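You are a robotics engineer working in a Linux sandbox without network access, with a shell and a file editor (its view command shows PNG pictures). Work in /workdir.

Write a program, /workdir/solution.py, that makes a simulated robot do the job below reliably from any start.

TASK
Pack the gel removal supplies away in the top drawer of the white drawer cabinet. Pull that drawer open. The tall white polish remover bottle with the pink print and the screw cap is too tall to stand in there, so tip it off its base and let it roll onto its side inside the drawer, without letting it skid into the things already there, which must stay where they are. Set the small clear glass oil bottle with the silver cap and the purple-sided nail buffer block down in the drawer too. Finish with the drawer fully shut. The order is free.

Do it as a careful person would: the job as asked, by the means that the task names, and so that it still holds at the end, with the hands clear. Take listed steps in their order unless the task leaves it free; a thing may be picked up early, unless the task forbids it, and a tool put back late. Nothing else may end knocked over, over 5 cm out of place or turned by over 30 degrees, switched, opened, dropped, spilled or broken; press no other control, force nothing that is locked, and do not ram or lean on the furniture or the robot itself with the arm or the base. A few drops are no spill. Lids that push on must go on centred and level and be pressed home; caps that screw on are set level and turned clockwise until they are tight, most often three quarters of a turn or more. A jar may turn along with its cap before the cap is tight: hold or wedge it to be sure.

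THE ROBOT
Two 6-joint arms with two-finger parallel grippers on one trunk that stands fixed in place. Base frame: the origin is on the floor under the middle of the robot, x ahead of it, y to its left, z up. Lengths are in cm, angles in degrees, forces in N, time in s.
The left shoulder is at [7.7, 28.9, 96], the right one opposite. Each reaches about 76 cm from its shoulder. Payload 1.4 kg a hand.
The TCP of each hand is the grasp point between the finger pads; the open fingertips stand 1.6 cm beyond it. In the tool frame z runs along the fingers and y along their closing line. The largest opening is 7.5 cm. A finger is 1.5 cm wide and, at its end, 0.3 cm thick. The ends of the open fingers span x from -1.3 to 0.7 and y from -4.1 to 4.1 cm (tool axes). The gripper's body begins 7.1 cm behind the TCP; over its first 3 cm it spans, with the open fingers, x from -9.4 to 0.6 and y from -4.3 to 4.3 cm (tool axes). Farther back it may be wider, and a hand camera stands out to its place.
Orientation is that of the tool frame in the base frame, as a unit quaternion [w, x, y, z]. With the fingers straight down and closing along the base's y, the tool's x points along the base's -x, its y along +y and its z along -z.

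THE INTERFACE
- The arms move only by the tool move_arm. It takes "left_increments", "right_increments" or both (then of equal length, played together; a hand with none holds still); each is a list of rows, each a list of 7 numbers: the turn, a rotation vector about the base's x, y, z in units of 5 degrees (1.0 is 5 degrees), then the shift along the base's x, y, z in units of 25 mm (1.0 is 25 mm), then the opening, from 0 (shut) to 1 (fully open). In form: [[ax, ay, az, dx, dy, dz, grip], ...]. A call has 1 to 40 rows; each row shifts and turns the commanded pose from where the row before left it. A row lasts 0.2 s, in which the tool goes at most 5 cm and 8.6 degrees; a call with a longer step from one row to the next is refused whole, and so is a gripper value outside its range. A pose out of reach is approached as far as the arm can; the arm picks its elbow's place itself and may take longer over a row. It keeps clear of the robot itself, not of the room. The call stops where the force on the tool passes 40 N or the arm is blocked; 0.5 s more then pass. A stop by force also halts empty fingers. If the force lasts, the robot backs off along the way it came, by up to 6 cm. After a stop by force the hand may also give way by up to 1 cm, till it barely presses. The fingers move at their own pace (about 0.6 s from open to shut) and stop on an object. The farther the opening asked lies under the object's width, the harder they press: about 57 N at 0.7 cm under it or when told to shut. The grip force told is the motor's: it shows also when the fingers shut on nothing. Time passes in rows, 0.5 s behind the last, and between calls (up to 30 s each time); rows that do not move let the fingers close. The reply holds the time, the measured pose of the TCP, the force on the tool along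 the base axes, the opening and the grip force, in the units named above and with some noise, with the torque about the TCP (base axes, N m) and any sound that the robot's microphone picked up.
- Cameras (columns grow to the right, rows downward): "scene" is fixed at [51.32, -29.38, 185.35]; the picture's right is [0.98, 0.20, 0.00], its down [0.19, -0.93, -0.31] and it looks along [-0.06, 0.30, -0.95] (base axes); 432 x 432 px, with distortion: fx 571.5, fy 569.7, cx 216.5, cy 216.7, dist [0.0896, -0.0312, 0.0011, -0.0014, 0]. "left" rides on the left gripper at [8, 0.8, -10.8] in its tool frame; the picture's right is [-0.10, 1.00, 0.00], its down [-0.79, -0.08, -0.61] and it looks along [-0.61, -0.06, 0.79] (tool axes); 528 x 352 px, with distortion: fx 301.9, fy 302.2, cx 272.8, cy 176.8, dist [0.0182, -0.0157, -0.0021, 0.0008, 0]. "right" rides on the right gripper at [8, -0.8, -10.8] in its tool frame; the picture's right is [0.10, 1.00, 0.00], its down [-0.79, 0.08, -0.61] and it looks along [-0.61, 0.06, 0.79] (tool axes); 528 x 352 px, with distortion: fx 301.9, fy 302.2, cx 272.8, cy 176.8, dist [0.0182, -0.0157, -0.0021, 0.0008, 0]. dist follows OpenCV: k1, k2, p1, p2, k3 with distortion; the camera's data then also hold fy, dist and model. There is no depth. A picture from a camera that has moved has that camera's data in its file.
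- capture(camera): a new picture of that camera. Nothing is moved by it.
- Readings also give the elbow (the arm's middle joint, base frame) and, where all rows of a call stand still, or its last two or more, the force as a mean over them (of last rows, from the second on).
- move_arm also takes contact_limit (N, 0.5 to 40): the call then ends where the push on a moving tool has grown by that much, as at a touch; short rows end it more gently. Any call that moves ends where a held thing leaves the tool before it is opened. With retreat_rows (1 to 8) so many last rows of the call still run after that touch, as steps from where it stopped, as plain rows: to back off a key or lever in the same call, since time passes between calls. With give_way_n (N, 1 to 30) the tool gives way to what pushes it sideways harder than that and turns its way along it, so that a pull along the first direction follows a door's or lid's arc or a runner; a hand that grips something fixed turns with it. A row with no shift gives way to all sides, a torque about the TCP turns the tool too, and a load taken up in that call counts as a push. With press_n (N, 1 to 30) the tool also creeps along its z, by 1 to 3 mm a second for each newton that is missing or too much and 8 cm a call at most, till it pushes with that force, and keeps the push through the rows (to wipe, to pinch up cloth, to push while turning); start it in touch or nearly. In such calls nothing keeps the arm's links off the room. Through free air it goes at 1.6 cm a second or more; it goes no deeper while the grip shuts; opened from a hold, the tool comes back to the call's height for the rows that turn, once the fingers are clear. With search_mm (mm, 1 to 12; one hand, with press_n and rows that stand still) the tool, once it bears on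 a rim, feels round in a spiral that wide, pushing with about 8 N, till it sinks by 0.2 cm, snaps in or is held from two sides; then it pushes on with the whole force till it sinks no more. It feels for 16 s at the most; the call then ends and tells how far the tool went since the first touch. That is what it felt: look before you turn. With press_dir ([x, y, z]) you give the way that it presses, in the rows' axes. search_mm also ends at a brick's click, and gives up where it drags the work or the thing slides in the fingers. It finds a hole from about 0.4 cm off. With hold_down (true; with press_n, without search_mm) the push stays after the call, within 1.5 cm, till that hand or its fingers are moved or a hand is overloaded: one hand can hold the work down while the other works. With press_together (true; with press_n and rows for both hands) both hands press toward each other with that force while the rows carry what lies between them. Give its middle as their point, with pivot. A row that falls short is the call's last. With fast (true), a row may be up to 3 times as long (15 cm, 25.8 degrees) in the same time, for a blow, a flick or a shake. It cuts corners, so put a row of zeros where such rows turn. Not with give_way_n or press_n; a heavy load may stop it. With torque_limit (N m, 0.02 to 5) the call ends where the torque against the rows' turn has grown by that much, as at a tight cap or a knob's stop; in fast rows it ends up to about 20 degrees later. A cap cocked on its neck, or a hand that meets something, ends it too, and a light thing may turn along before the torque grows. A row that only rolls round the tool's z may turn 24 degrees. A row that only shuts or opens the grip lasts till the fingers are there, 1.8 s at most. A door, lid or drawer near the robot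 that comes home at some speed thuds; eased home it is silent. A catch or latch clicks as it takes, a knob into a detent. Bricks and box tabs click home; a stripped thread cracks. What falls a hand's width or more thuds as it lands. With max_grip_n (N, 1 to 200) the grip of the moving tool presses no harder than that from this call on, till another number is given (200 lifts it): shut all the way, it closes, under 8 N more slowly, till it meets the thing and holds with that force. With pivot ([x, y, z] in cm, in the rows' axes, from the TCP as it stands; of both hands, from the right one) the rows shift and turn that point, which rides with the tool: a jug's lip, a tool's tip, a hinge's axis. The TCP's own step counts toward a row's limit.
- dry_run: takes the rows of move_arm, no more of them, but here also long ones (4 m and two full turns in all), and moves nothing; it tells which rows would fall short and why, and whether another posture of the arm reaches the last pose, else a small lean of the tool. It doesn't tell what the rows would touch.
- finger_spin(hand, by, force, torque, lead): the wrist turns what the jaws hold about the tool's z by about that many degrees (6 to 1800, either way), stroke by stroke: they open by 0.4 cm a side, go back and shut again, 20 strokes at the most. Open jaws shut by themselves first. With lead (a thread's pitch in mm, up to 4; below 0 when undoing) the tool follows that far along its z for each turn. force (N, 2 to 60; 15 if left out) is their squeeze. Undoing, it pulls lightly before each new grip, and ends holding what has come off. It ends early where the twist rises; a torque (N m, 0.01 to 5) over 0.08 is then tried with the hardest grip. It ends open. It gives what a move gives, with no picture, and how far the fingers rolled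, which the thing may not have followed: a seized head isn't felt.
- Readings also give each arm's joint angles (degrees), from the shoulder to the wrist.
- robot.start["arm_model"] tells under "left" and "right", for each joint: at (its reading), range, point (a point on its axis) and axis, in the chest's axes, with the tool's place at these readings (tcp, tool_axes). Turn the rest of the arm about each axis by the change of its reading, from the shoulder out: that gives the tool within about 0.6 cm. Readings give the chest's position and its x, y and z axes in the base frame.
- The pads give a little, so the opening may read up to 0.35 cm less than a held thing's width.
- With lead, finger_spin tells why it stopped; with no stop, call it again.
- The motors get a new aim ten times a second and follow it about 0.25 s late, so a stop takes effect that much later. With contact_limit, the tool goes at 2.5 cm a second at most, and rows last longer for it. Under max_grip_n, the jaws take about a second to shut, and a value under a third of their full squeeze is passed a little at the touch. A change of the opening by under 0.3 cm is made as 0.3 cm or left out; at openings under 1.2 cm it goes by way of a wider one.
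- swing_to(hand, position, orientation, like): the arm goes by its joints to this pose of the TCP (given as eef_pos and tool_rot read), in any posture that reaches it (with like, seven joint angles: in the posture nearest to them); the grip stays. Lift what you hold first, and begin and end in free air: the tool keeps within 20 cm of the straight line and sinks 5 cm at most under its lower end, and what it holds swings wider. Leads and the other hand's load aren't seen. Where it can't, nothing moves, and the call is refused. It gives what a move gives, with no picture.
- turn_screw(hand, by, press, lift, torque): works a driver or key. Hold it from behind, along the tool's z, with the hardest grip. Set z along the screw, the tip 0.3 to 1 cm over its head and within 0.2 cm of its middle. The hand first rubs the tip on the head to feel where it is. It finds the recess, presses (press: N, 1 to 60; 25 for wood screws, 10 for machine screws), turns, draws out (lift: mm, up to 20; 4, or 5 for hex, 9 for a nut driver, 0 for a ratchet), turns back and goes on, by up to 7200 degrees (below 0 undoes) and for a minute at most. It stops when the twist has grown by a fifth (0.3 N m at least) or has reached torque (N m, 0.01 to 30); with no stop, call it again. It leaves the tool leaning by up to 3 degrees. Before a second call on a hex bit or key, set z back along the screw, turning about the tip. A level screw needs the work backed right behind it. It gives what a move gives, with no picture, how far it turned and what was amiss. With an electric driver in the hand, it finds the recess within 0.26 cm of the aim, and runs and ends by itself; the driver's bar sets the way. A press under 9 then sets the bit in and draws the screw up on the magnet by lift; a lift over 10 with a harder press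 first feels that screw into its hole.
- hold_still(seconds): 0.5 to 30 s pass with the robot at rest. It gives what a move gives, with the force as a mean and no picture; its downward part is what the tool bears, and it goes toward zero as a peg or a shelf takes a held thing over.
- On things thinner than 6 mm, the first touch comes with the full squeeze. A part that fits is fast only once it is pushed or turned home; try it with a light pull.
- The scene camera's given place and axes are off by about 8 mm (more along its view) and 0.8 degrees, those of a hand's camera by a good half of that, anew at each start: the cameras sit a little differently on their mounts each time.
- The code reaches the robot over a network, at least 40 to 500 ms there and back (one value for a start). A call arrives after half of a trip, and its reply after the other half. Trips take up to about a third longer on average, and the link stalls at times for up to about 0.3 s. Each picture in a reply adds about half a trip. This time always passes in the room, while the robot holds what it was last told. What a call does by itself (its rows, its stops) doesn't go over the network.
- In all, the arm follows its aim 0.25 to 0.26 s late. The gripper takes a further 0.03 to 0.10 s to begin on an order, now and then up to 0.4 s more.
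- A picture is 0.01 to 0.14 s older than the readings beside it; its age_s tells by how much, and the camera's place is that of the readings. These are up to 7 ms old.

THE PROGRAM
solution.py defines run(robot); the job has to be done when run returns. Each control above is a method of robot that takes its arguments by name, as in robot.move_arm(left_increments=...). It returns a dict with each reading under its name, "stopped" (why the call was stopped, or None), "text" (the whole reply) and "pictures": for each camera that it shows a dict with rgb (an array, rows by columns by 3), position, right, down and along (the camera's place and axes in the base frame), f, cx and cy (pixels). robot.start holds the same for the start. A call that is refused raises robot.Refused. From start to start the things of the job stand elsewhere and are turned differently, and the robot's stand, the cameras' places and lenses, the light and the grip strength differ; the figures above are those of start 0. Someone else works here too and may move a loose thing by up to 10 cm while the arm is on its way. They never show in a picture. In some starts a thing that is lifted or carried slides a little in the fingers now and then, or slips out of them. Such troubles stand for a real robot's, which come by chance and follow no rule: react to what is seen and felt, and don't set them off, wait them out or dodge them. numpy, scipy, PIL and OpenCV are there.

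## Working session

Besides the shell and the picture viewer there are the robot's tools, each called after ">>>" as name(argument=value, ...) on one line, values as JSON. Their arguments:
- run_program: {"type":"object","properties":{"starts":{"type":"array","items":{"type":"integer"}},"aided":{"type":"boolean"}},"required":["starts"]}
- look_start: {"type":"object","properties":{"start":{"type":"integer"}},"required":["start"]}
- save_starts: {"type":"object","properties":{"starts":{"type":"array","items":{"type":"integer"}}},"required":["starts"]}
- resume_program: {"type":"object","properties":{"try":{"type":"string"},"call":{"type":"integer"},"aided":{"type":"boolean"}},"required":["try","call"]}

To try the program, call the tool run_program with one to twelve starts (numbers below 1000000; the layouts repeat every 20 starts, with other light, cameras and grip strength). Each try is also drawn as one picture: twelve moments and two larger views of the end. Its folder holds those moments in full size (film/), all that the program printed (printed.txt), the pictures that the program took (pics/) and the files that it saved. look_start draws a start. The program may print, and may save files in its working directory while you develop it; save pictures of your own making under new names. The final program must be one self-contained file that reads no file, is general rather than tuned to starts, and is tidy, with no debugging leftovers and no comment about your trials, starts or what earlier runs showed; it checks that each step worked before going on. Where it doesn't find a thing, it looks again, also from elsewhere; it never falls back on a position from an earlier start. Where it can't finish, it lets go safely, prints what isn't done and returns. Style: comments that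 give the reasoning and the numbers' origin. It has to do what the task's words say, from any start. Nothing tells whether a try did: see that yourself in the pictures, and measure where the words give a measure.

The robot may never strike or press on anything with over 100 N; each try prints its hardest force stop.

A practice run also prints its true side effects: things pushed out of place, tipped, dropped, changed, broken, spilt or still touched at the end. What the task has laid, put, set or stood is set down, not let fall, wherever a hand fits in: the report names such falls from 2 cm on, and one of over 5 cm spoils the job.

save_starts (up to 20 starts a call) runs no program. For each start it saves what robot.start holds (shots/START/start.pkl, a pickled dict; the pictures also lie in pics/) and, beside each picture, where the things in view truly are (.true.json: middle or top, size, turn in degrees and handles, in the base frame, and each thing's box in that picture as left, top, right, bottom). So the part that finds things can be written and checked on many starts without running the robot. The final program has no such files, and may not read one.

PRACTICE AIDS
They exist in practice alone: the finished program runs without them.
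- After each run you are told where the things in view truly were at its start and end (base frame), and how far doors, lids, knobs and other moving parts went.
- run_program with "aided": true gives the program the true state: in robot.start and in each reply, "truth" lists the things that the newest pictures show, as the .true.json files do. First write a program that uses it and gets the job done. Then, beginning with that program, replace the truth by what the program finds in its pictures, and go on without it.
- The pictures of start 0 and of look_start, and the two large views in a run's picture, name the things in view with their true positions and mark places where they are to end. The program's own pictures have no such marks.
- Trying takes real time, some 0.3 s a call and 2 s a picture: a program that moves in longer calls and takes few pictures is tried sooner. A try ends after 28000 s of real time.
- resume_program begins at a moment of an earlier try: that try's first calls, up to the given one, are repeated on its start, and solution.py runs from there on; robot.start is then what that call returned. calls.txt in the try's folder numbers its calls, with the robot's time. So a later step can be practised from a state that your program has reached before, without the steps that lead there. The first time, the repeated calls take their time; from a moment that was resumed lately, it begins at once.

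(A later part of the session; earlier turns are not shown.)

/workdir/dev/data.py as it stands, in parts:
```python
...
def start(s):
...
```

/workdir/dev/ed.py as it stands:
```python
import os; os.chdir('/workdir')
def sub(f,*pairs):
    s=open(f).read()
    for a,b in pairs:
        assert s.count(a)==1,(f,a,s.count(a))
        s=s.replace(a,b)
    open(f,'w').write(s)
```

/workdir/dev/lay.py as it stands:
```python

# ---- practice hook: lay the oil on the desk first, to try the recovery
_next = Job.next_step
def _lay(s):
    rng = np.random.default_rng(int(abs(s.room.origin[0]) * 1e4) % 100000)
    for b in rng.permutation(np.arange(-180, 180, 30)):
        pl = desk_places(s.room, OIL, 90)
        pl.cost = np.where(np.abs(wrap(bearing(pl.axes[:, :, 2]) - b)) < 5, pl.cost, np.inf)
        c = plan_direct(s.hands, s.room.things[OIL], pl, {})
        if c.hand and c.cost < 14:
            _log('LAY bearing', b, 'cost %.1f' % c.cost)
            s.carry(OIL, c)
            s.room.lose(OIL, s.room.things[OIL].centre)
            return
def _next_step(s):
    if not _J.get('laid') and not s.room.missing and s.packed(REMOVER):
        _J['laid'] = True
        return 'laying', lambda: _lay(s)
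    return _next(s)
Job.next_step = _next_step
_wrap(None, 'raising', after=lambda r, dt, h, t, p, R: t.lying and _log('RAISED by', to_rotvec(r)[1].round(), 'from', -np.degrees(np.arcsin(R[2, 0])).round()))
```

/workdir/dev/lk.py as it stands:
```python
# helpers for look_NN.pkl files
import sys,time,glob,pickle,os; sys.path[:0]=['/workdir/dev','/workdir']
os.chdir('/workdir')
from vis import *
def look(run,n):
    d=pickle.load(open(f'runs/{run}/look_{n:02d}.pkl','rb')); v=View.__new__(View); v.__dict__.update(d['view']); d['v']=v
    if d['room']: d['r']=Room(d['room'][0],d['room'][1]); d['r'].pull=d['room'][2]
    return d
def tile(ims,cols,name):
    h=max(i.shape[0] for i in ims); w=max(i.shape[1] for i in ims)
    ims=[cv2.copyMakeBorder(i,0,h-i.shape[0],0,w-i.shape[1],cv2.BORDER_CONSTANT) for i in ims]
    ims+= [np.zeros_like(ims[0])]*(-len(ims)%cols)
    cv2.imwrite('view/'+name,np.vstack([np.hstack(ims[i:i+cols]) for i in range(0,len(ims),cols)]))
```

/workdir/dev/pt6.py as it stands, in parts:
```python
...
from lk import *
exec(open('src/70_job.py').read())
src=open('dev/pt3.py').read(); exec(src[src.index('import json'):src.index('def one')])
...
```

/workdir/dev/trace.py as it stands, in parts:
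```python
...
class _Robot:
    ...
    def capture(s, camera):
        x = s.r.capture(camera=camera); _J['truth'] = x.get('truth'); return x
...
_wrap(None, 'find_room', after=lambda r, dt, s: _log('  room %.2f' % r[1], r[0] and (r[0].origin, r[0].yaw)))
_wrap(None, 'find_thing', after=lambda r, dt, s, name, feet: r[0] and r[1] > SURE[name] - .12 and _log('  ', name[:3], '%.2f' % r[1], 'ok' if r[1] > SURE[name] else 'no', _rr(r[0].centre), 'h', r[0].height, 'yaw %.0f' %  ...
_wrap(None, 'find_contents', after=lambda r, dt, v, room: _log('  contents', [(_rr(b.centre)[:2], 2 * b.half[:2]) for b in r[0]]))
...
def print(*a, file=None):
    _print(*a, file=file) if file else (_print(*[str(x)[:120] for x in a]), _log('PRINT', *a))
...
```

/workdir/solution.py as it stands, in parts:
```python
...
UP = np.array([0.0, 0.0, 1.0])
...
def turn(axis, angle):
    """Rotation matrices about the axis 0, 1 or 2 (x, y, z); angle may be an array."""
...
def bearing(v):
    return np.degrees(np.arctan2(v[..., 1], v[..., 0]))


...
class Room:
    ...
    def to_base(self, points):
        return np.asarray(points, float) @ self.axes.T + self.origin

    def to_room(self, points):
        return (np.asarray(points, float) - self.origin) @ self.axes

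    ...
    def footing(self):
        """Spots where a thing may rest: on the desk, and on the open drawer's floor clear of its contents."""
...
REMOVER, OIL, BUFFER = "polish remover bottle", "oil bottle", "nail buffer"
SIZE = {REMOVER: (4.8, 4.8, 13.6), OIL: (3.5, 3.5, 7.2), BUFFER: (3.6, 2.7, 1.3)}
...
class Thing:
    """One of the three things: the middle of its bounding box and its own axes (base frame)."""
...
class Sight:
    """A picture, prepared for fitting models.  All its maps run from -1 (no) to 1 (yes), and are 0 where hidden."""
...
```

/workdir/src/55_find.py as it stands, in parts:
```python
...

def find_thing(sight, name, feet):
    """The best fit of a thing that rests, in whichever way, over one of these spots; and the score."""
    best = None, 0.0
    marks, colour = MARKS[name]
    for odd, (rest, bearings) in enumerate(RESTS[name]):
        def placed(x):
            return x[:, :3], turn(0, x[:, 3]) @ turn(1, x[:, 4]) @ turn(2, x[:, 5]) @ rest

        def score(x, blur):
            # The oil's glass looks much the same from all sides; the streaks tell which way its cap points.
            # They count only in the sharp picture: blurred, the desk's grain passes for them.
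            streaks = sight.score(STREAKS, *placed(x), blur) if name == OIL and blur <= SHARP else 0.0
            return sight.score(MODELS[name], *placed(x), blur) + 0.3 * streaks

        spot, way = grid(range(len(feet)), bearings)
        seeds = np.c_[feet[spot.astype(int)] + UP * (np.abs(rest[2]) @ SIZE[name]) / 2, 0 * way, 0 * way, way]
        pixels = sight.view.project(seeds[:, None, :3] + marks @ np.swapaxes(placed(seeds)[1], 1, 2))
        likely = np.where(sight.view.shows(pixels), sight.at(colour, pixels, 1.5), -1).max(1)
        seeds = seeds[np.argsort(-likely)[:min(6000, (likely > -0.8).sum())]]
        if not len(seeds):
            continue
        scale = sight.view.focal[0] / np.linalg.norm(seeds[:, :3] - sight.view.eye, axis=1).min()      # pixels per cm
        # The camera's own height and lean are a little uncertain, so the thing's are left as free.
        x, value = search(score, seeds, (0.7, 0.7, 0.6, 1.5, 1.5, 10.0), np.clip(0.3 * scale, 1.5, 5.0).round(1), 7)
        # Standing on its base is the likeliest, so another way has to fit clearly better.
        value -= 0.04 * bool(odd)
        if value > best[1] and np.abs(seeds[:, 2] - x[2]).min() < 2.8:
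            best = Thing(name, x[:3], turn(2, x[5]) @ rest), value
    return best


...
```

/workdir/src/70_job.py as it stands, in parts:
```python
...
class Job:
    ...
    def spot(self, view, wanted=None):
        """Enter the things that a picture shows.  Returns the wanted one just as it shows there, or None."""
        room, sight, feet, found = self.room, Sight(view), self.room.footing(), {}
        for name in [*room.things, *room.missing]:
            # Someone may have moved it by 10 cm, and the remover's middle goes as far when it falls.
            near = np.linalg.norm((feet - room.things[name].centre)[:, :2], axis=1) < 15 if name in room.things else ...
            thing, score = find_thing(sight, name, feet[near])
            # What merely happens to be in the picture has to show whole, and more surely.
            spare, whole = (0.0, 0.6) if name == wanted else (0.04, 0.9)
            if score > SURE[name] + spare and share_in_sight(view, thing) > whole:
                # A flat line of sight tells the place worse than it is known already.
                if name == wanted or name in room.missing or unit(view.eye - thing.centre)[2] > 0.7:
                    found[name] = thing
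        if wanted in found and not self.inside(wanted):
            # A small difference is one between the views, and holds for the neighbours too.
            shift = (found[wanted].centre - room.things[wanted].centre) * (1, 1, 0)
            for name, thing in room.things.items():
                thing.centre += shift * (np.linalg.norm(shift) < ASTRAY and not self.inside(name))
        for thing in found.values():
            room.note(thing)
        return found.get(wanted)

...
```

```bash
cd /workdir; python - <<'E'
import sys; sys.path.insert(0,'dev')
from ed import sub
sub('src/55_find.py',
('''def find_thing(sight, name, feet):
    """The best fit of a thing that rests, in whichever way, over one of these spots; and the score."""
''','''def find_thing(sight, name, feet, last=None):
    """The best fit of a thing that rests, in whichever way, over one of these spots or as it last did; and the score."""
'''),
('''        seeds = np.c_[feet[spot.astype(int)] + UP * (np.abs(rest[2]) @ SIZE[name]) / 2, 0 * way, 0 * way, way]
''','''        seeds = np.c_[feet[spot.astype(int)], 0 * way, 0 * way, way]
        if last:
            seeds = np.r_[seeds, [[*last.centre - UP * last.height / 2, 0, 0, bearing(last.axes @ rest[0])]]]
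        seeds[:, 2] += np.abs(rest[2]) @ SIZE[name] / 2
'''),
('.round(1), 7)','.round(1), 6)'),
('''"""The best fit of a thing that rests, in whichever way, over one of these spots or as it last did; and the score."""''',
 '''"""The best fit of a thing that rests, in any way, over one of these spots or where it last was; and the score."""'''))
sub('src/70_job.py',
('''            # Someone may have moved it by 10 cm, and the remover's middle goes as far when it falls.
            near = np.linalg.norm((feet - room.things[name].centre)[:, :2], axis=1) < 15 if name in room.things else ...
            thing, score = find_thing(sight, name, feet[near])
''','''            # Someone may have moved it by 10 cm, and the remover's middle goes as far when it falls.
            last = room.things.get(name)
            near = np.linalg.norm((feet - last.centre)[:, :2], axis=1) < 15 if last else ...
            thing, score = find_thing(sight, name, feet[near], last)
'''))
E
sed -i 's/lambda r, dt, s, name, feet: r\[0\]/lambda r, dt, s, name, feet, last=None: r[0]/' dev/trace.py; sh b.sh; awk 'length>120' solution.py; cat > dev/s39.py <<'E'
from lk import *
d=look('051_start166',19); S=Sight(d['v']); r=d['r']
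last=Thing(OIL,r.to_base([-18.28,43.16,77.75]),turn(2,-152)@turn(1,90))
f,s=find_thing(S,OIL,r.footing(),last); print(s,r.to_room(f.centre),f.lying)
E
python dev/s39.py; sh b.sh dev/trace.py dev/lay.py
```

```text
0.47447008781406835 [-18.14  43.34  77.61] True
```

```bash
cd /workdir; for s in 163 164 167 169 172; do echo == $s; cut -c1-170 runs/051_start$s/log.txt | sed 's/{.*//' | grep -B4 -A2 "PRINT" | grep -v "All three" | head -14; done
```

```text
== 163
175    oil 0.59 ok [-15.41  50.9   79.56] h 7.2 yaw 0 sight 1.00 err [ 0.55 -0.29 -0.04] tilt 0
179 look 12 left at [-15.15  49.53  82.48] z [ 0.01  0.35 -0.94]
179    oil 0.59 ok [-15.46  51.09  79.9 ] h 7.2 yaw 1 sight 1.00 err [ 0.5  -0.11  0.3 ] tilt 0
186 fingers left (0, 30.0) -> 3.48 at [-15.51  51.19  78.99] slack [0.12 0.05 0.05]
188 PRINT laying: there is no place for it within reach
205 touched [0.01 0.07 0.8 ] F [-1.1, 1.1, 8.0]
208 fingers left (5.88,) -> 5.88 at [-21.61  38.79  79.57] slack [0.12 0.05 0.05]
--
410 == parking
417 == done parking cpu 0 pull 0.0 
417 == parking
417 == done parking cpu 0 pull 0.0 
== 164
207 plan oil bottle cost 8.6 ('left', array([ 0.82, -0.03, -0.57]), np.float64(3.5), 'lean', 0, 'z', 80)
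207 planned in 24.4
207 == nail buffer
238 look 12 left at [-16.35  44.46  86.52] z [-0.   -0.01 -1.  ]
238 PRINT nail buffer: it doesn't show as it was
243 == FAILED nail buffer cpu 2 pull 36.9 
243 planned in 0.0
--
524 == parking
530 == done parking cpu 0 pull 0.0 
530 == parking
530 == done parking cpu 0 pull 0.0 
== 167
288    oil 0.40 ok [-11.67  58.34  77.51] h 3.5 yaw -36 sight 0.82 err [ 3.29  0.89 -0.19] tilt 90
292 look 22 left at [-23.37  39.01  81.21] z [ 0.36  0.35 -0.86]
292    nai 0.53 ok [-15.72  47.14  76.71] h 1.3 yaw 46 sight 1.00 err [0.68 1.27 0.11] tilt 0
292    oil 0.28 no [-9.91 59.23 77.05] h 3.5 yaw -73 sight 0.75 err [ 5.04  1.79 -0.65] tilt 90
292 PRINT nail buffer: it doesn't lie as thought
296 == FAILED nail buffer cpu 3 pull 36.4 
296 plan oil bottle cost 8.2 ('left', array([ 0.17, -0.  , -0.98]), np.float64(3.5), 'lean', 90, 'z', 78)
--
572 == parking
578 == done parking cpu 0 pull 0.0 
578 == parking
578 == done parking cpu 0 pull 0.0 
== 169
151 == polish remover bottle
169 look 12 right at [-14.56   4.03  72.51] z [ 0.36  0.21 -0.91]
169   PUT pol left meant [-11.05   6.05  66.11] desk err [-5.04  4.12  7.21] tilt 90
169    pol 0.46 ok [-6.63  0.95 58.66] h 4.8 yaw -11 sight 0.78 err [-0.63 -0.99 -0.24] tilt 90
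169 PRINT polish remover bottle: it doesn't show as it was
172 == FAILED polish remover bottle cpu 1 pull 35.1 
172 planned in 0.0
--
656 == parking
662 == done parking cpu 0 pull 0.0 
662 == parking
662 == done parking cpu 0 pull 0.0 
== 172
202 == nail buffer
234 look 13 left at [-13.45  40.56  86.56] z [ 0.17 -0.   -0.99]
234    nai 0.64 ok [-14.36  31.26  76.39] h 1.3 yaw 72 sight 1.00 err [ 0.05  0.05 -0.21] tilt 0
234    pol 0.27 no [-5.3   4.61 58.5 ] h 4.8 yaw 11 sight 0.55 err [-0.06 -0.95 -0.4 ] tilt 90
234 PRINT nail buffer: it doesn't lie as thought
237 == FAILED nail buffer cpu 2 pull 35.7 
237 plan oil bottle cost 8.3 ('left', array([ 0.82,  0.02, -0.57]), np.float64(3.5), 'lean', 0, 'z', 80)
--
504 == parking
509 == done parking cpu 0 pull 0.0 
509 == parking
509 == done parking cpu 0 pull 0.0 
```

```bash
cd /workdir; cut -c1-170 runs/051_start169/log.txt | sed 's/{.*//' | awk '$1>=100 && $1<=185' | head -60; grep -n "" runs/051_start169/calls.txt | sed -n 40,62p | cut -c1-200; sed -n '/def touch_down/,/def relax/p' src/40_body.py
```

```text
106 look 9 right at [-25.02   0.27  91.87] z [-0.05  0.16 -0.99]
106   seen 0.57 [-0.71 -1.35 -0.78] [-0.97  1.   -2.95] pull 35.1 true handle [-35.1    0.53  60.7 ] 34.99
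106   contents [(array([-17.88,  -6.38]), array([4.15, 3.4 ])), (array([-21.47,   4.15]), array([10.26,  4.22])), (array([-22.85,  -6.34]), array([3.3 , 4.27]))]
106 == done opening cpu 6 pull 35.1 
106 plan polish remover bottle cost 0.4 ('left', array([ 0.21, -0.37, -0.91]), np.float64(4.8), 'lean', 0.0, 'z', 63)
106 planned in 0.5
106 == polish remover bottle
118 look 10 left at [-27.66  56.78  92.09] z [ 0.21 -0.36 -0.91]
118    pol 0.60 ok [-25.48  53.45  82.77] h 13.6 yaw -10 sight 0.92 err [-0.07 -0.31  0.02] tilt 0
118    oil 0.63 ok [-16.8   56.17  79.85] h 7.2 yaw 0 sight 0.99 err [-0.48  0.08  0.25] tilt 0
122 look 11 left at [-26.35  54.88  87.68] z [ 0.21 -0.36 -0.91]
122    pol 0.51 ok [-25.46  53.45  82.77] h 13.6 yaw 8 sight 0.95 err [-0.05 -0.31  0.02] tilt 0
122    oil 0.63 ok [-16.56  55.99  79.64] h 7.2 yaw 3 sight 1.00 err [-0.24 -0.1   0.04] tilt 0
130 fingers left (0, 20.0) -> 4.46 at [-25.52  53.44  83.75] slack [ 0.06 -0.01  0.06]
145 touched [ 1.53 -1.4   2.76] F [-2.4, 2.0, 6.5]
149   SEND left None ['heard: thud'] at [-11.01   6.15  67.08]
149 fingers left (6.859999999999999,) -> 6.91 at [-11.01   6.15  67.08] slack [ 0.06 -0.01  0.06]
151 == done polish remover bottle cpu 6 pull 35.1 
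151 plan polish remover bottle cost 0.4 ('right', array([ 0.37,  0.21, -0.91]), np.float64(4.8), 'lean', 0.0, 'z', 63)
151 planned in 7.7
151 == polish remover bottle
169 look 12 right at [-14.56   4.03  72.51] z [ 0.36  0.21 -0.91]
169   PUT pol left meant [-11.05   6.05  66.11] desk err [-5.04  4.12  7.21] tilt 90
169    pol 0.46 ok [-6.63  0.95 58.66] h 4.8 yaw -11 sight 0.78 err [-0.63 -0.99 -0.24] tilt 90
169 PRINT polish remover bottle: it doesn't show as it was
172 == FAILED polish remover bottle cpu 1 pull 35.1 
172 planned in 0.0
172 == looking
176 look 13 right at [-24.79   0.64  92.  ] z [-0.05  0.17 -0.98]
176   seen 0.57 [-0.73 -1.47 -0.88] [-0.84  0.65 -2.93] pull 35.1 true handle [-35.1    0.53  60.7 ] 34.98
176    pol 0.54 ok [-5.63  1.42 59.13] h 4.8 yaw -9 sight 1.00 err [ 0.37 -0.52  0.23] tilt 90
176   contents [(array([-17.88,  -6.25]), array([4.4, 3.4])), (array([-21.48,   4.22]), array([10.26,  4.29])), (array([-22.87,  -6.29]), array([3.3 , 4.35]))]
176 == done looking cpu 2 pull 35.1 
176 plan polish remover bottle cost 13.2 ('right', array([ 0.39,  0.27, -0.88]), np.float64(4.8), 'lean', 0, 'z', 83)
176 planned in 0.7
176 == polish remover bottle
176 RAISED by 0.0 from 19.0
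181 look 14 right at [-10.24  -0.85  67.67] z [ 0.39  0.27 -0.88]
181    pol 0.46 ok [-6.27  1.31 58.61] h 4.8 yaw -11 sight 0.83 err [-0.26 -0.62 -0.29] tilt 90
184 look 15 right at [-9.08  0.29 62.6 ] z [ 0.4   0.25 -0.88]
184    pol 0.48 ok [-5.99  1.73 58.4 ] h 4.8 yaw -11 sight 0.95 err [ 0.01 -0.2  -0.5 ] tilt 90
40:40 93.4 s move_arm
41:41 96.0 s move_arm
42:42 97.4 s move_arm
43:43 99.0 s move_arm
44:44 100.8 s move_arm
45:45 106.5 s move_arm
46:46 106.5 s capture
47:47 112.8 s move_arm
48:48 117.8 s move_arm
49:49 117.8 s capture
50:50 121.6 s move_arm
51:51 121.7 s capture
52:52 124.6 s move_arm
53:53 126.4 s move_arm
54:54 130.0 s move_arm
55:55 132.3 s move_arm
56:56 140.6 s move_arm
57:57 142.6 s move_arm
58:58 145.0 s move_arm
59:59 147.2 s move_arm
60:60 148.6 s move_arm
61:61 151.1 s move_arm
62:62 163.8 s move_arm
    def touch_down(self, p, R):
        """Lower the tool to a pose and on, till it stays behind its aim: it then bears on something with 2 to 4 N."""
        for depth in np.arange(0.3, 4.5, 0.5):
            stopped = self.follow(p - depth * UP, R, 2.5)
            if self.pose()[0][2] - (p[2] - depth) > 0.45:
                return
            if stopped:
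                break
        self.shun(p, R)
        raise Trouble(f"the {self.name} hand feels no ground under it")

    def creep(self, way, done):
        """Work against a catch in short steps till done() says so.  Returns whether it came to that.

        A catch gives way slowly, so the steps shrink to nothing short of the robot's limit of 40 N.
        """
        waits = 0
        for _ in range(60):
            step = np.interp(np.linalg.norm(self.read("contact_force")), (10, 18, 28, 39), (0.8, 0.5, 0.2, 0.0))
            waits += step < 0.05
            if waits > 5 or self.send(np.r_[0, 0, 0, step * way][None]):
                break
            if done():
                return True
        return False

    def withdraw(self, distance=9.0):
        """Straight up or back along the fingers, whichever is freer."""
        p, R = self.pose()
        ways = unit([UP, UP - R[:, 2], -R[:, 2]])
        stops = p + np.array([0.3, 0.6, 1.0])[:, None, None] * distance * ways
        free = self.clearance(self.arm.inverse(stops, R)[0], self.opening, graze=True, now=True)
        free = np.minimum(np.minimum(free, self.margin(stops, R) / 3), 2.0)
        self.follow(stops[-1, free.sum(0).argmax()], R, 7.0)
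```

```bash
cd /workdir; ls runs/051_start169/ runs/051_start169/film; cat runs/051_start169/log.txt | awk '$1>=128 && $1<=152' | cut -c1-400; grep -n "touched" dev/trace.py
```

```text
runs/051_start169/:
calls.txt
film
film.png
log.txt
look_00.pkl
look_01.pkl
look_02.pkl
look_03.pkl
look_04.pkl
look_05.pkl
look_06.pkl
look_07.pkl
look_08.pkl
look_09.pkl
look_10.pkl
look_11.pkl
look_12.pkl
look_13.pkl
look_14.pkl
look_15.pkl
look_16.pkl
look_17.pkl
look_18.pkl
look_19.pkl
look_20.pkl
look_21.pkl
look_22.pkl
look_23.pkl
look_24.pkl
look_25.pkl
look_26.pkl
look_27.pkl
look_28.pkl
look_29.pkl
look_30.pkl
look_31.pkl
look_32.pkl
look_33.pkl
look_34.pkl
look_35.pkl
look_36.pkl
look_37.pkl
look_38.pkl
look_39.pkl
pics
printed.txt
solution.py

runs/051_start169/film:
00_0s.png
01_34s.png
02_65s.png
03_90s.png
04_122s.png
05_164s.png
06_200s.png
07_253s.png
08_317s.png
09_420s.png
10_543s.png
11_662s.png
130 fingers left (0, 20.0) -> 4.46 at [-25.52  53.44  83.75] slack [ 0.06 -0.01  0.06]
145 touched [ 1.53 -1.4   2.76] F [-2.4, 2.0, 6.5]
149   SEND left None ['heard: thud'] at [-11.01   6.15  67.08]
149 fingers left (6.859999999999999,) -> 6.91 at [-11.01   6.15  67.08] slack [ 0.06 -0.01  0.06]
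151 == done polish remover bottle cpu 6 pull 35.1 {'nai': (array([-19.51,  38.04,  76.65]), False), 'oil': (array([-15.72,  56.15,  79.6 ]), np.False_), 'pol': (array([-11.05,   6.05,  63.35]), np.False_)}
151 plan polish remover bottle cost 0.4 ('right', array([ 0.37,  0.21, -0.91]), np.float64(4.8), 'lean', 0.0, 'z', 63)
151 planned in 7.7
151 == polish remover bottle
46:_wrap(Hand, 'touch_down', after=lambda r, dt, h, p, R: _log('touched', h.pose()[0] - p, 'F', h.read('contact_force')))
```

View /workdir/runs/051_start169/film.png

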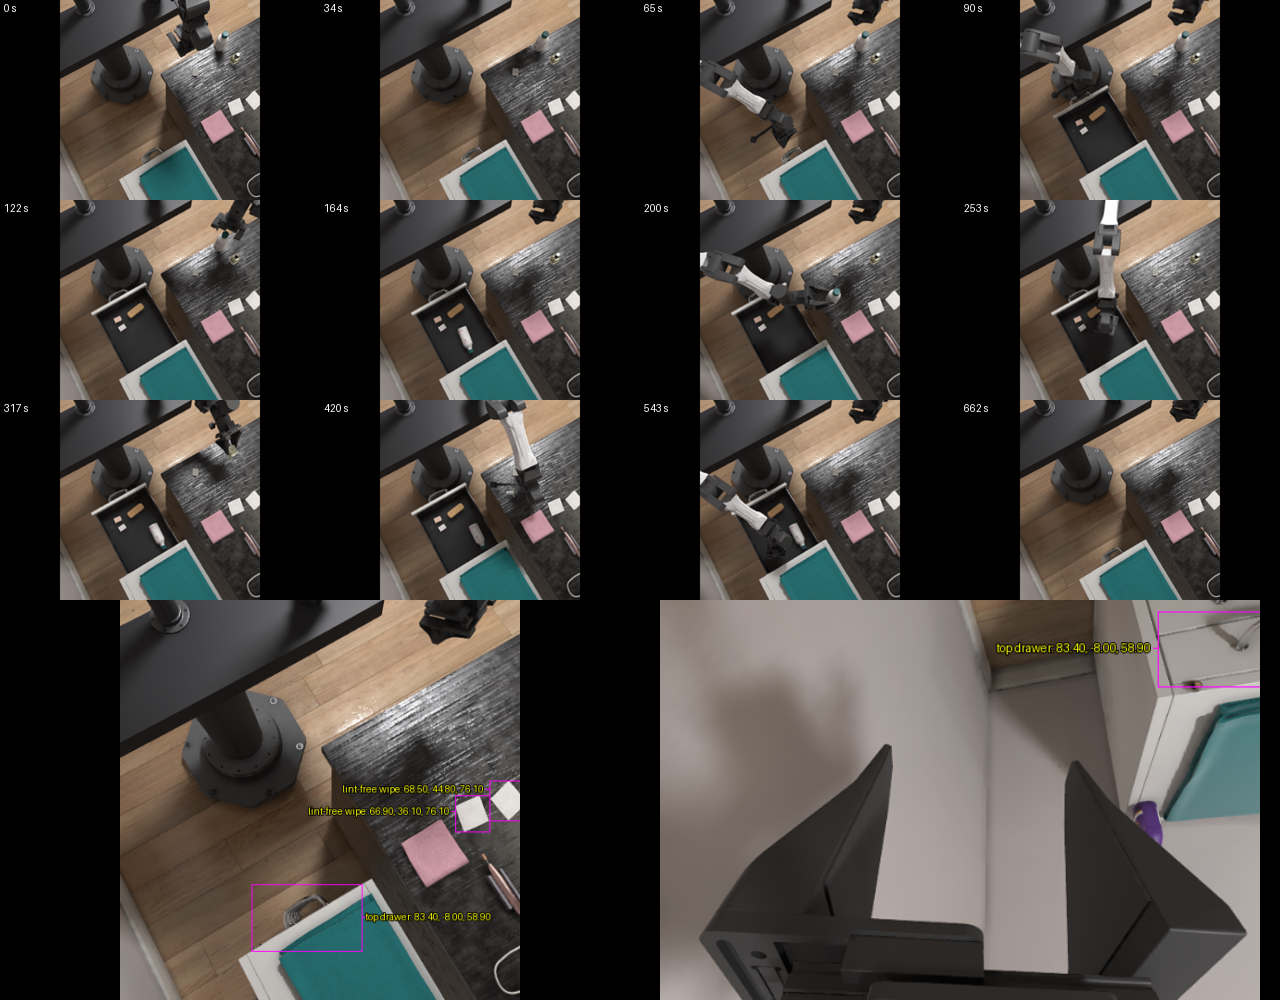

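```bash
cd /workdir; sed -n '1,/def touch_down/p' src/40_body.py
```

```text
# --------------------------------------------------------------------------
# Moving.
# --------------------------------------------------------------------------

FULL_GAP = 7.5
ROW_SHIFT, ROW_TURN = 2.5, 5.0      # the units of move_arm's rows
MAX_ROWS = 40
# Friction leaves each joint this far behind its command; measured by swinging the joints to and fro.
DEAD_BAND = np.array([0.2, 0.65, 0.35, 0.3, 0.3, 0.3])
# Joints at which an arm is raised out of the other's way and clear of the furniture.
PARK = {"left": np.array([25.0, -5.0, 110.0, 50.0, 0.0, 0.0]),
        "right": np.array([-25.0, -5.0, 110.0, 50.0, 0.0, 0.0])}


class Trouble(Exception):
    """A step didn't come out as it should."""


def paced(p, R, speed):
    """A path's poses at the ends of rows of 0.2 s; a turn of 2 degrees counts like a shift of 1 cm."""
    turns = to_rotvec(R[1:] @ np.swapaxes(R[:-1], 1, 2))
    length = np.maximum(np.linalg.norm(np.diff(p, axis=0), axis=1), np.linalg.norm(turns, axis=1) / 2) + 1e-6
    gone = np.r_[0, np.cumsum(length)]
    count = int(np.ceil(gone[-1] / (0.2 * speed))) + 2
    pace = np.minimum(np.minimum(np.arange(1, count + 1), np.arange(count, 0, -1)), 3.0)
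    marks = np.r_[0, np.cumsum(pace)] / pace.sum() * gone[-1]
    leg = np.clip(np.searchsorted(gone, marks) - 1, 0, len(length) - 1)
    part = ((marks - gone[leg]) / length[leg])[:, None]
    return p[leg] + part * (p[leg + 1] - p[leg]), from_rotvec(part * turns[leg]) @ R[leg]


class Hand:
    """One arm: where it is, what it would hit, and moves along planned paths.

    The joints are soft, so the tool rests a little off its command (aim).  Each
    joint is led by its dead band, and what is left over in free air (slack) is
    learnt and aimed off.  The softness also makes touching safe: the tool presses
    with about 4 N for each cm that its aim lies beyond what it touches.
    """

    def __init__(self, robot, name, readings):
        self.robot = robot
        self.name = name
        self.readings = readings        # the latest reply, shared between the hands
        self.arm = Arm(robot.start, name)
        self.aim = self.read_pose()
        self.slack = np.zeros(6)        # aim less reading in free air: shift and rotation vector
        self.skew = np.zeros(3)         # true less read orientation, about the wrist's axes
        self.opening = FULL_GAP
        self.load = None                # what is held: name, its centre and axes in the tool's frame
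        self.width = 0.0                # the fingers' gap on it
        self.unloaded = self.slack      # the slack to go back to on letting go
        self.shunned = []               # joint positions at which something went wrong
        self.heard = ""
        self.other = None
        self.room = UnknownRoom()
        self.rng = np.random.default_rng(0)
        # The camera in the tool's frame, with the open fingers in its picture.
        p, R = self.aim
        self.camera = View(robot.start["pictures"][name]).moved(R.T, p, -p)
        mount, score = find_mount(self.camera, self.read("finger_gap"))
        self.mount = mount * (score > 0.15)     # a poorer fit is worse than the camera's given place
        self.camera.eye += self.mount
        for body in finger_bodies(FULL_GAP):
            self.camera.hide(body, 12)

    # ---- state

    def read(self, key):
        return self.readings[f"{self.name}_{key}"]

    def read_pose(self):
        w, x, y, z = self.read("tool_rot")
        return np.array(self.read("eef_pos"), float), Rotation.from_quat([x, y, z, w]).as_matrix()

    def joints(self):
        return self.arm.inverse(*self.pose())[0]

    def wrist_axes(self, p, R):
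        """The tool's axes without the last joint's roll; the wrist's play turns about these."""
        return R @ turn(2, -self.arm.inverse(p, R)[0][..., 5])

    def skewed(self, p, R, sign):
        """The true pose that goes with a read one (sign 1), or the read pose for a true one (sign -1)."""
        wrist = self.wrist_axes(p, R)
        return p, wrist @ from_rotvec(sign * self.skew) @ np.swapaxes(wrist, -1, -2) @ R

    def pose(self):
        """Where the tool truly is, as far as known."""
        return self.skewed(*self.read_pose(), 1)

    def held(self):
        """The thing in the fingers, where it is now."""
        name, centre, axes = self.load
        p, R = self.pose()
        return Thing(name, p + R @ centre, R @ axes)

    def look(self):
        """A picture from the hand's camera, placed as truly as is known, with the own fingers marked."""
        p, R = self.read_pose()
        view = View(self.robot.capture(camera=self.name)["pictures"][self.name])
        view.eye += R @ self.mount
        for body in finger_bodies(self.read("finger_gap")):
            view.hide(p + body @ R.T, 3)
        return view.moved(self.pose()[1] @ R.T, p)

    # ---- planning

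    def clearance(self, q, gap, without=(), graze=False, now=False):
        """Least distance of the arm from everything else, for a stack of joint positions.

        With graze the fingers may come down close to the desk or the drawer's floor.  Plans
        count on an empty hand and the other arm parked; with now, both are taken as they are.
        """
        centres, radii, tips = self.arm.balls(q, gap)
        if now and self.load:
            p, R, _ = self.arm.forward(q)
            local, more = Thing(*self.load).balls()
            centres = np.concatenate([centres, p[..., None, :] + local @ np.swapaxes(R, -1, -2)], -2)
            radii = np.r_[radii, more]
        leeway = np.where(np.arange(len(radii)) < tips, 3.0, 0.5) if graze else 0.0
        near = np.min([b.distance(centres) for b in self.room.supports()], 0) + leeway
        for box in self.room.obstacles(without):
            near = np.minimum(near, box.distance(centres))
        theirs, their_radii, _ = self.other.arm.balls(self.other.joints() if now else PARK[self.other.name], FULL_GAP)
        for c, r in zip(theirs[their_radii > 1.5][::2], their_radii[their_radii > 1.5][::2]):
            near = np.minimum(near, np.linalg.norm(centres - c, axis=-1) - r - 4.0)
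        return (near - radii).min(-1)

    def margin(self, p, R):
        """How many degrees the joints have to spare when the tool is truly at these poses."""
        return np.minimum(self.arm.inverse(p, R)[1], self.arm.inverse(*self.skewed(p, R, -1))[1])

    def quality(self, p, R, gap, **kind):
        """How well poses can be taken, in cm of clearance; 3 degrees short of a joint's limit count as 1 cm."""
        if not len(p):
            return np.zeros(0)
        q, value = self.arm.inverse(p, R)[0], self.margin(p, R) / 3.0
        for bad in self.shunned:
            value[np.abs(q - bad).max(-1) < 8.0] = 0.0
        reached = value > 0
        if reached.any():
            value[reached] = np.minimum(value[reached], self.clearance(q[reached], gap, **kind))
        return value

    def shun(self, p, R):
        """Keep later plans away from this pose."""
        self.shunned.append(self.arm.inverse(p, R)[0])

    def route_costs(self, q, least):
        """Length of paths through the joints' space, counted many times over where room is short."""
        free = self.clearance(q, self.opening, now=True)
        steps = np.abs(np.diff(q, axis=1)) @ [1, 1, 0.8, 0.4, 0.3, 0.2]
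        cost = steps * (1 + np.maximum(4.0 - free[:, 1:], 0) ** 2)
        if self.load:
            # What is carried should have little way to fall: it goes low, and over desk or drawer where it can.
            p, R, _ = self.arm.forward(q)
            middle = p + R @ self.load[1]
            cost += np.linalg.norm(np.diff(middle, axis=1), axis=-1) * (2 + self.room.drop(middle[:, 1:]) / 5)
        return np.where(free.min(1) > least, cost.sum(1), np.inf)

    def route(self, goal):
        """A path through the joints' space, by two points on the way, that keeps well clear of everything."""
        start, rng = self.joints(), self.rng
        least = min(1.5, self.clearance(np.array([start, goal]), self.opening, now=True).min() - 0.3)

        def paths(vias, count):
            stops = np.broadcast_arrays(start, vias[..., 0, :], vias[..., 1, :], goal)
            return np.concatenate([np.linspace(a, b, count, axis=-2) for a, b in zip(stops, stops[1:])], -2)

        def best_near(vias, count, spread, lift=0.0):
            scatter = rng.normal(size=(count, 2, 6)) * [0.7, 1, 1, 1, 0.5, 0.5]
            scatter[..., 1] -= rng.uniform(0, lift, (count, 1))     # a shoulder that leans back lifts the hand
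            scatter[0] = 0
            vias = np.clip(vias + spread * scatter, JOINT_LOW + 3, JOINT_HIGH - 3)
            costs = self.route_costs(paths(vias, 9), least)
            return vias[costs.argmin()], costs.min()

        for count, spread in (150, 12.0), (600, 35.0):
            straight = start + np.sort(rng.uniform(0, 1, (count, 2, 1)), 1) * (goal - start)
            best, cost = best_near(straight, count, spread, 2.0)
            if np.isfinite(cost):
                break
        else:
            raise Trouble(f"the {self.name} arm finds no free way")
        for spread in (10.0, 6.0, 4.0, 2.0) if self.load else ():
            best, cost = best_near(best, 100, spread * rng.uniform(0, 1, (100, 2, 1)))
        return paths(best, 20)

    # ---- moving

    def send(self, rows, **options):
        """Play rows of (turn, shift); returns why they were stopped, or None."""
        grip = float(np.clip(self.opening / FULL_GAP, 0, 1))
        # A row may go 5 cm and 8.6 degrees at most.
        parts = (np.linalg.norm(rows.reshape(-1, 2, 3), axis=2) // (8.5, 4.9)).max(1).astype(int) + 1
        rows = np.repeat(rows / parts[:, None], parts, 0)
        for first in range(0, len(rows), MAX_ROWS):
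            part = rows[first:first + MAX_ROWS]
            scaled = [[*map(float, r[:3] / ROW_TURN), *map(float, r[3:] / ROW_SHIFT), grip] for r in part]
            try:
                reply = self.robot.move_arm(**{f"{self.name}_increments": scaled}, **options)
            except self.robot.Refused as refusal:
                return str(refusal)
            self.readings.update(reply)
            self.heard += str(reply.get("heard", ""))
            short = "out of reach" in reply["text"]
            if reply["stopped"] or short:
                # Either way the robot drops the rest of the command and holds where it is.
                self.aim = self.read_pose()
                return reply["stopped"] or "out of reach"
            p, R = self.aim
            for r in part:
                p, R = p + r[3:], from_rotvec(r[:3]) @ R
            self.aim = p, R
        return None

    def follow(self, p, R, speed, strain=0.0):
        """Take the tool through true poses at a speed in cm/s, easing in and out.

        strain is a shift of the aim that is there from the first row on, to keep up a push.
        """
        p, R = self.skewed(np.reshape(p, (-1, 3)), np.reshape(R, (-1, 3, 3)), -1)
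        p, R = (np.concatenate([[now], ahead]) for now, ahead in zip(self.read_pose(), (p, R)))
        q = self.arm.inverse(*paced(p, R, speed))[0]
        lead = np.zeros_like(q)
        for i, step in enumerate(np.diff(q, axis=0)):
            lead[i + 1] = np.clip(lead[i] + 4.0 * step, -DEAD_BAND, DEAD_BAND)
        p, R, _ = self.arm.forward(q + lead)
        p, R = p + self.slack[:3] + strain, from_rotvec(self.slack[3:]) @ R

        # The old aim may lie some way off; it is blended into the path in steps of about 0.7 cm.
        shift, twist = self.aim[0] - p[0], to_rotvec(self.aim[1] @ R[0].T)
        count = int(max(np.linalg.norm(shift), np.linalg.norm(twist) / 2) / 0.7) + 1
        index = np.maximum(np.arange(1 - count, len(p)), 0)
        left = np.clip(1 - np.arange(len(index)) / count, 0, 1)[:, None]
        p, R = p[index] + left * shift, from_rotvec(left * twist) @ R[index]
        return self.send(np.c_[to_rotvec(R[1:] @ np.swapaxes(R[:-1], 1, 2)), np.diff(p, axis=0)])

    def glide(self, p, R, speed):
        """Follow poses through free air, and learn the slack from where the tool comes to rest."""
        stopped = self.follow(p, R, speed)
        p, R = np.reshape(p, (-1, 3))[-1], np.reshape(R, (-1, 3, 3))[-1]
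        if stopped:
            self.shun(p, R)
            raise Trouble(f"the {self.name} arm was stopped: {stopped}")
        there, axes = self.pose()
        miss = np.r_[p - there, to_rotvec(R @ axes.T)]
        limit = np.repeat([2.0, 4.0], 3)
        self.slack = np.clip(self.slack + 0.7 * miss, -limit, limit)
        return np.linalg.norm(miss[:3])

    def move(self, p, R=None, speed=8.0, within=np.inf):
        """Straight through free air, and again till the tool is within so many cm."""
        R = self.pose()[1] if R is None else R
        for attempt in range(3):
            if self.glide(p, R, speed) < within:
                break

    def travel(self, p, R):
        """To a pose by a free way.  Only one arm works at a time."""
        self.other.park()
        self.travel_joints(self.arm.inverse(p, R)[0])

    def travel_joints(self, goal):
        p, R, _ = self.arm.forward(self.route(goal))
        self.glide(p[1:], R[1:], 13.0 if self.load else 18.0)

    def park(self):
        if np.abs(PARK[self.name] - self.joints()).max() > 10:
            self.travel_joints(PARK[self.name])

    def fingers(self, opening, force=None):
        """Open or shut the fingers, and wait for them."""
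        self.opening = opening
        self.send(np.zeros((3, 6)), **({"max_grip_n": force} if force else {}))
        return self.read("finger_gap")

    def relax(self):
        """Take the strain off: aim at where the tool is, so that it doesn't jump when it comes free."""
        self.follow(*self.pose(), 8.0)

    def touch_down(self, p, R):
```

```bash
cd /workdir; cat > solution.py <<'E'
import numpy as np
def run(robot):
    print(robot.start["text"][:1500])
    for c in ("left","scene"):
        r=robot.capture(camera=c)
        for t in r.get("truth",[]):
            if 'remover' in t['name'] or t['name']=='lid': print(c,t)
E
```

```text
(no output)
```

>>> resume_program(try="051_start169", call=58, aided=true)

```text
start 169: the program ran to its end; ended at 145 s after 2 calls; force stops 0; side effects: remover is still touched; remover/cap is still touched; picture: runs/052_start169/film.png
truly, at the start (base frame, cm): top drawer middle [83.5, -8.0, 58.9], slid to 0.0 (shut 0.0, open 41.5); polish remover bottle middle [38.9, 45.2, 82.6], turned -96.0 degrees; cuticle oil bottle middle [48.0, 47.5, 78.6], turned -90.0 degrees; nail buffer middle [44.0, 29.0, 76.6], turned 145.0 degrees; lid middle [38.9, 45.2, 88.7], turned -96.0 degrees; oil brush cap middle [48.0, 47.5, 80.2], turned -90.0 degrees; lint-free wipe middle [66.9, 36.1, 76.1], its own corners [[64.3, 39.9, 76.1], [63.6, 33.9, 76.2], [69.5, 32.4, 76.1], [70.1, 38.4, 76.2]], 100% lying open; desk towel middle [69.9, 24.1, 76.3], its own corners [[64.6, 29.6, 76.1], [64.4, 29.1, 76.3], [64.6, 29.0, 76.5], [65.0, 29.4, 76.6]], 28% lying open
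truly, at the end (base frame, cm): top drawer middle [48.5, -8.0, 58.9], slid to 34.99 (shut 0.0, open 41.5); polish remover bottle middle [52.5, -2.7, 63.4], turned -87.0 degrees; top drawer inside top [57.1, -8.0, 56.6], turned -90.0 degrees; cuticle oil bottle middle [48.0, 47.5, 78.6], turned -90.0 degrees; nail buffer middle [44.0, 29.0, 76.6], turned 145.0 degrees; lid middle [54.4, -3.1, 69.2], turned -87.0 degrees; nail brush middle [42.1, -4.0, 58.2], turned -82.0 degrees; nail buffer middle [46.1, -14.5, 57.2], turned -85.0 degrees; nail buffer middle [41.1, -14.5, 57.2], turned -96.0 degrees; desk towel middle [69.9, 24.1, 76.3], its own corners [[64.6, 29.6, 76.1], [64.4, 29.1, 76.3], [64.6, 29.0, 76.5], [65.0, 29.4, 76.6]], 28% lying open; second drawer middle [83.5, -8.0, 48.3], slid to 0.0 (shut 0.0, open 41.5); hand towel middle [92.5, -4.5, 69.1], its own corners [[70.9, 8.1, 68.3], [71.0, 7.2, 68.9], [70.7, 6.8, 69.4], [72.5, 7.5, 70.0]], 26% lying open; lint-free wipe middle [66.9, 36.1, 76.1], its own corners [[64.3, 39.9, 76.1], [63.6, 33.9, 76.2], [69.5, 32.4, 76.1], [70.1, 38.4, 76.2]], 100% lying open; third drawer middle [83.5, -8.0, 37.7], slid to 0.0 (shut 0.0, open 41.5); sanding bit middle [76.3, 32.5, 77.6], turned to 0.0 degrees (shut 0.0, open 360.0)
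truly, parts that move: top drawer slides from 0 (shut) to 415 (open) mm: 0 at the start, 0 to 349.9 on the way, 349.9 at the end; second drawer slides from 0 (shut) to 415 (open) mm: 0 at the start, 0 to 0 on the way, 0 at the end; sanding bit turns from 0 (shut) to 360 (open) degrees: 0 at the start, 0 to 0 on the way, 0 at the end; third drawer slides from 0 (shut) to 415 (open) mm: 0 at the start, 0 to 0 on the way, 0 at the end; fourth drawer slides from 0 (shut) to 415 (open) mm: 0 at the start, 0 to 0 on the way, 0 at the end
time_s: 145.0
left_eef_pos: [53.02, -2.48, 67.09]
left_tool_rot: [0.205, 0.366, 0.902, -0.102]
left_contact_force: [-3.5, 1.7, 7.3]
left_wrist_torque: [0.06, 0.17, -0.02]
left_finger_gap: 4.31
left_grasp_force: 24.2
left_joint angles: [33.4, 78.2, 0.0, 50.8, 25.2, 83.4, -9.1]
left_elbow: [29.21, 14.69, 101.41]
right_eef_pos: [34.13, -43.28, 98.11]
right_tool_rot: [0.198, 0.216, 0.955, -0.037]
right_contact_force: [2.7, -0.3, 1.3]
right_wrist_torque: [0.04, 0.03, -0.04]
right_finger_gap: 7.5
right_grasp_force: 0.1
right_joint angles: [-25.7, -3.4, 0.0, 108.1, 52.0, 89.1, 0.0]
right_elbow: [6.41, -30.19, 122.41]
left joints allow a turn about the tool's z of: [110.0, -130.0]
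chest position: [-0.01, 0.0, 96.01]
chest axes: [[1.0, 0.0, 0.0001], [0.0, 1.0, 0.0], [-0.0001, 0.0, 1.0]]
left {'name': 'polish remover bottle', 'centre': [52.5, -2.7, 63.4], 'size': [4.8, 4.8, 13.3], 'yaw': -87.0, 'tilt': 19, 'foot_top_z': [56.1, 70.7]}
left {'name': 'lid', 'centre': [54.4, -3.1, 69.2], 'size': [2.8, 2.8, 1.8], 'yaw': -87.0, 'tilt': 19, 'foot_top_z': [67.8, 70.6]}
scene {'name': 'polish remover bottle', 'centre': [52.5, -2.7, 63.4], 'size': [4.8, 4.8, 13.3], 'yaw': -87.0, 'tilt': 19, 'foot_top_z': [56.1, 70.7]}
scene {'name': 'lid', 'centre': [54.4, -3.1, 69.2], 'size': [2.8, 2.8, 1.8], 'yaw': -87.0, 'tilt': 19, 'foot_top_z': [67.8, 70.6]}
```

>>> resume_program(try="051_start169", call=57, aided=true)

```text
start 169: the program ran to its end; ended at 143 s after 2 calls; force stops 0; side effects: remover is still touched; remover/cap is still touched; picture: runs/053_start169/film.png
truly, at the start (base frame, cm): top drawer middle [83.5, -8.0, 58.9], slid to 0.0 (shut 0.0, open 41.5); polish remover bottle middle [38.9, 45.2, 82.6], turned -96.0 degrees; cuticle oil bottle middle [48.0, 47.5, 78.6], turned -90.0 degrees; nail buffer middle [44.0, 29.0, 76.6], turned 145.0 degrees; lid middle [38.9, 45.2, 88.7], turned -96.0 degrees; oil brush cap middle [48.0, 47.5, 80.2], turned -90.0 degrees; lint-free wipe middle [66.9, 36.1, 76.1], its own corners [[64.3, 39.9, 76.1], [63.6, 33.9, 76.2], [69.5, 32.4, 76.1], [70.1, 38.4, 76.2]], 100% lying open; desk towel middle [69.9, 24.1, 76.3], its own corners [[64.6, 29.6, 76.1], [64.4, 29.1, 76.3], [64.6, 29.0, 76.5], [65.0, 29.4, 76.6]], 28% lying open
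truly, at the end (base frame, cm): top drawer middle [48.5, -8.0, 58.9], slid to 34.99 (shut 0.0, open 41.5); polish remover bottle middle [51.3, -1.5, 63.5], turned -86.0 degrees; top drawer inside top [57.1, -8.0, 56.6], turned -90.0 degrees; cuticle oil bottle middle [48.0, 47.5, 78.6], turned -90.0 degrees; nail buffer middle [44.0, 29.0, 76.6], turned 145.0 degrees; lid middle [52.2, -0.8, 69.5], turned -86.0 degrees; nail brush middle [42.1, -4.0, 58.2], turned -82.0 degrees; nail buffer middle [46.1, -14.5, 57.2], turned -85.0 degrees; nail buffer middle [41.1, -14.5, 57.2], turned -96.0 degrees; desk towel middle [69.9, 24.1, 76.3], its own corners [[64.6, 29.6, 76.1], [64.4, 29.1, 76.3], [64.6, 29.0, 76.5], [65.0, 29.4, 76.6]], 28% lying open; second drawer middle [83.5, -8.0, 48.3], slid to 0.0 (shut 0.0, open 41.5); lint-free wipe middle [66.9, 36.1, 76.1], its own corners [[64.3, 39.9, 76.1], [63.6, 33.9, 76.2], [69.5, 32.4, 76.1], [70.1, 38.4, 76.2]], 100% lying open; hand towel middle [92.5, -4.5, 69.1], its own corners [[70.9, 8.1, 68.3], [71.0, 7.2, 68.9], [70.7, 6.8, 69.4], [72.5, 7.5, 70.0]], 26% lying open; sanding bit middle [76.3, 32.5, 77.6], turned to 0.0 degrees (shut 0.0, open 360.0); third drawer middle [83.5, -8.0, 37.7], slid to 0.0 (shut 0.0, open 41.5)
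truly, parts that move: top drawer slides from 0 (shut) to 415 (open) mm: 0 at the start, 0 to 349.9 on the way, 349.9 at the end; second drawer slides from 0 (shut) to 415 (open) mm: 0 at the start, 0 to 0 on the way, 0 at the end; sanding bit turns from 0 (shut) to 360 (open) degrees: 0 at the start, 0 to 0 on the way, 0 at the end; third drawer slides from 0 (shut) to 415 (open) mm: 0 at the start, 0 to 0 on the way, 0 at the end; fourth drawer slides from 0 (shut) to 415 (open) mm: 0 at the start, 0 to 0 on the way, 0 at the end
time_s: 142.6
left_eef_pos: [51.45, -1.13, 67.41]
left_tool_rot: [0.176, 0.365, 0.91, -0.086]
left_contact_force: [-1.1, 1.0, 0.0]
left_wrist_torque: [0.06, 0.02, -0.02]
left_finger_gap: 4.31
left_grasp_force: 24.0
left_joint angles: [33.4, 75.7, 0.0, 54.5, 27.9, 84.4, -9.1]
left_elbow: [29.01, 14.79, 102.51]
right_eef_pos: [34.13, -43.28, 98.11]
right_tool_rot: [0.198, 0.216, 0.955, -0.037]
right_contact_force: [2.7, -0.3, 1.3]
right_wrist_torque: [0.04, 0.03, -0.04]
right_finger_gap: 7.5
right_grasp_force: 0.1
right_joint angles: [-25.7, -3.4, 0.0, 108.1, 52.0, 89.1, 0.0]
right_elbow: [6.41, -30.19, 122.41]
left joints allow a turn about the tool's z of: [110.0, -130.0]
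chest position: [-0.0, 0.0, 96.01]
chest axes: [[1.0, 0.0, 0.0], [0.0, 1.0, 0.0], [0.0, 0.0, 1.0]]
left {'name': 'polish remover bottle', 'centre': [51.3, -1.5, 63.5], 'size': [4.8, 4.8, 13.3], 'yaw': -86.0, 'tilt': 10, 'foot_top_z': [56.4, 70.6]}
left {'name': 'lid', 'centre': [52.2, -0.8, 69.5], 'size': [2.8, 2.8, 1.8], 'yaw': -86.0, 'tilt': 10, 'foot_top_z': [68.3, 70.7]}
scene {'name': 'polish remover bottle', 'centre': [51.3, -1.5, 63.5], 'size': [4.8, 4.8, 13.3], 'yaw': -86.0, 'tilt': 10, 'foot_top_z': [56.4, 70.6]}
scene {'name': 'lid', 'centre': [52.2, -0.8, 69.5], 'size': [2.8, 2.8, 1.8], 'yaw': -86.0, 'tilt': 10, 'foot_top_z': [68.3, 70.7]}
```

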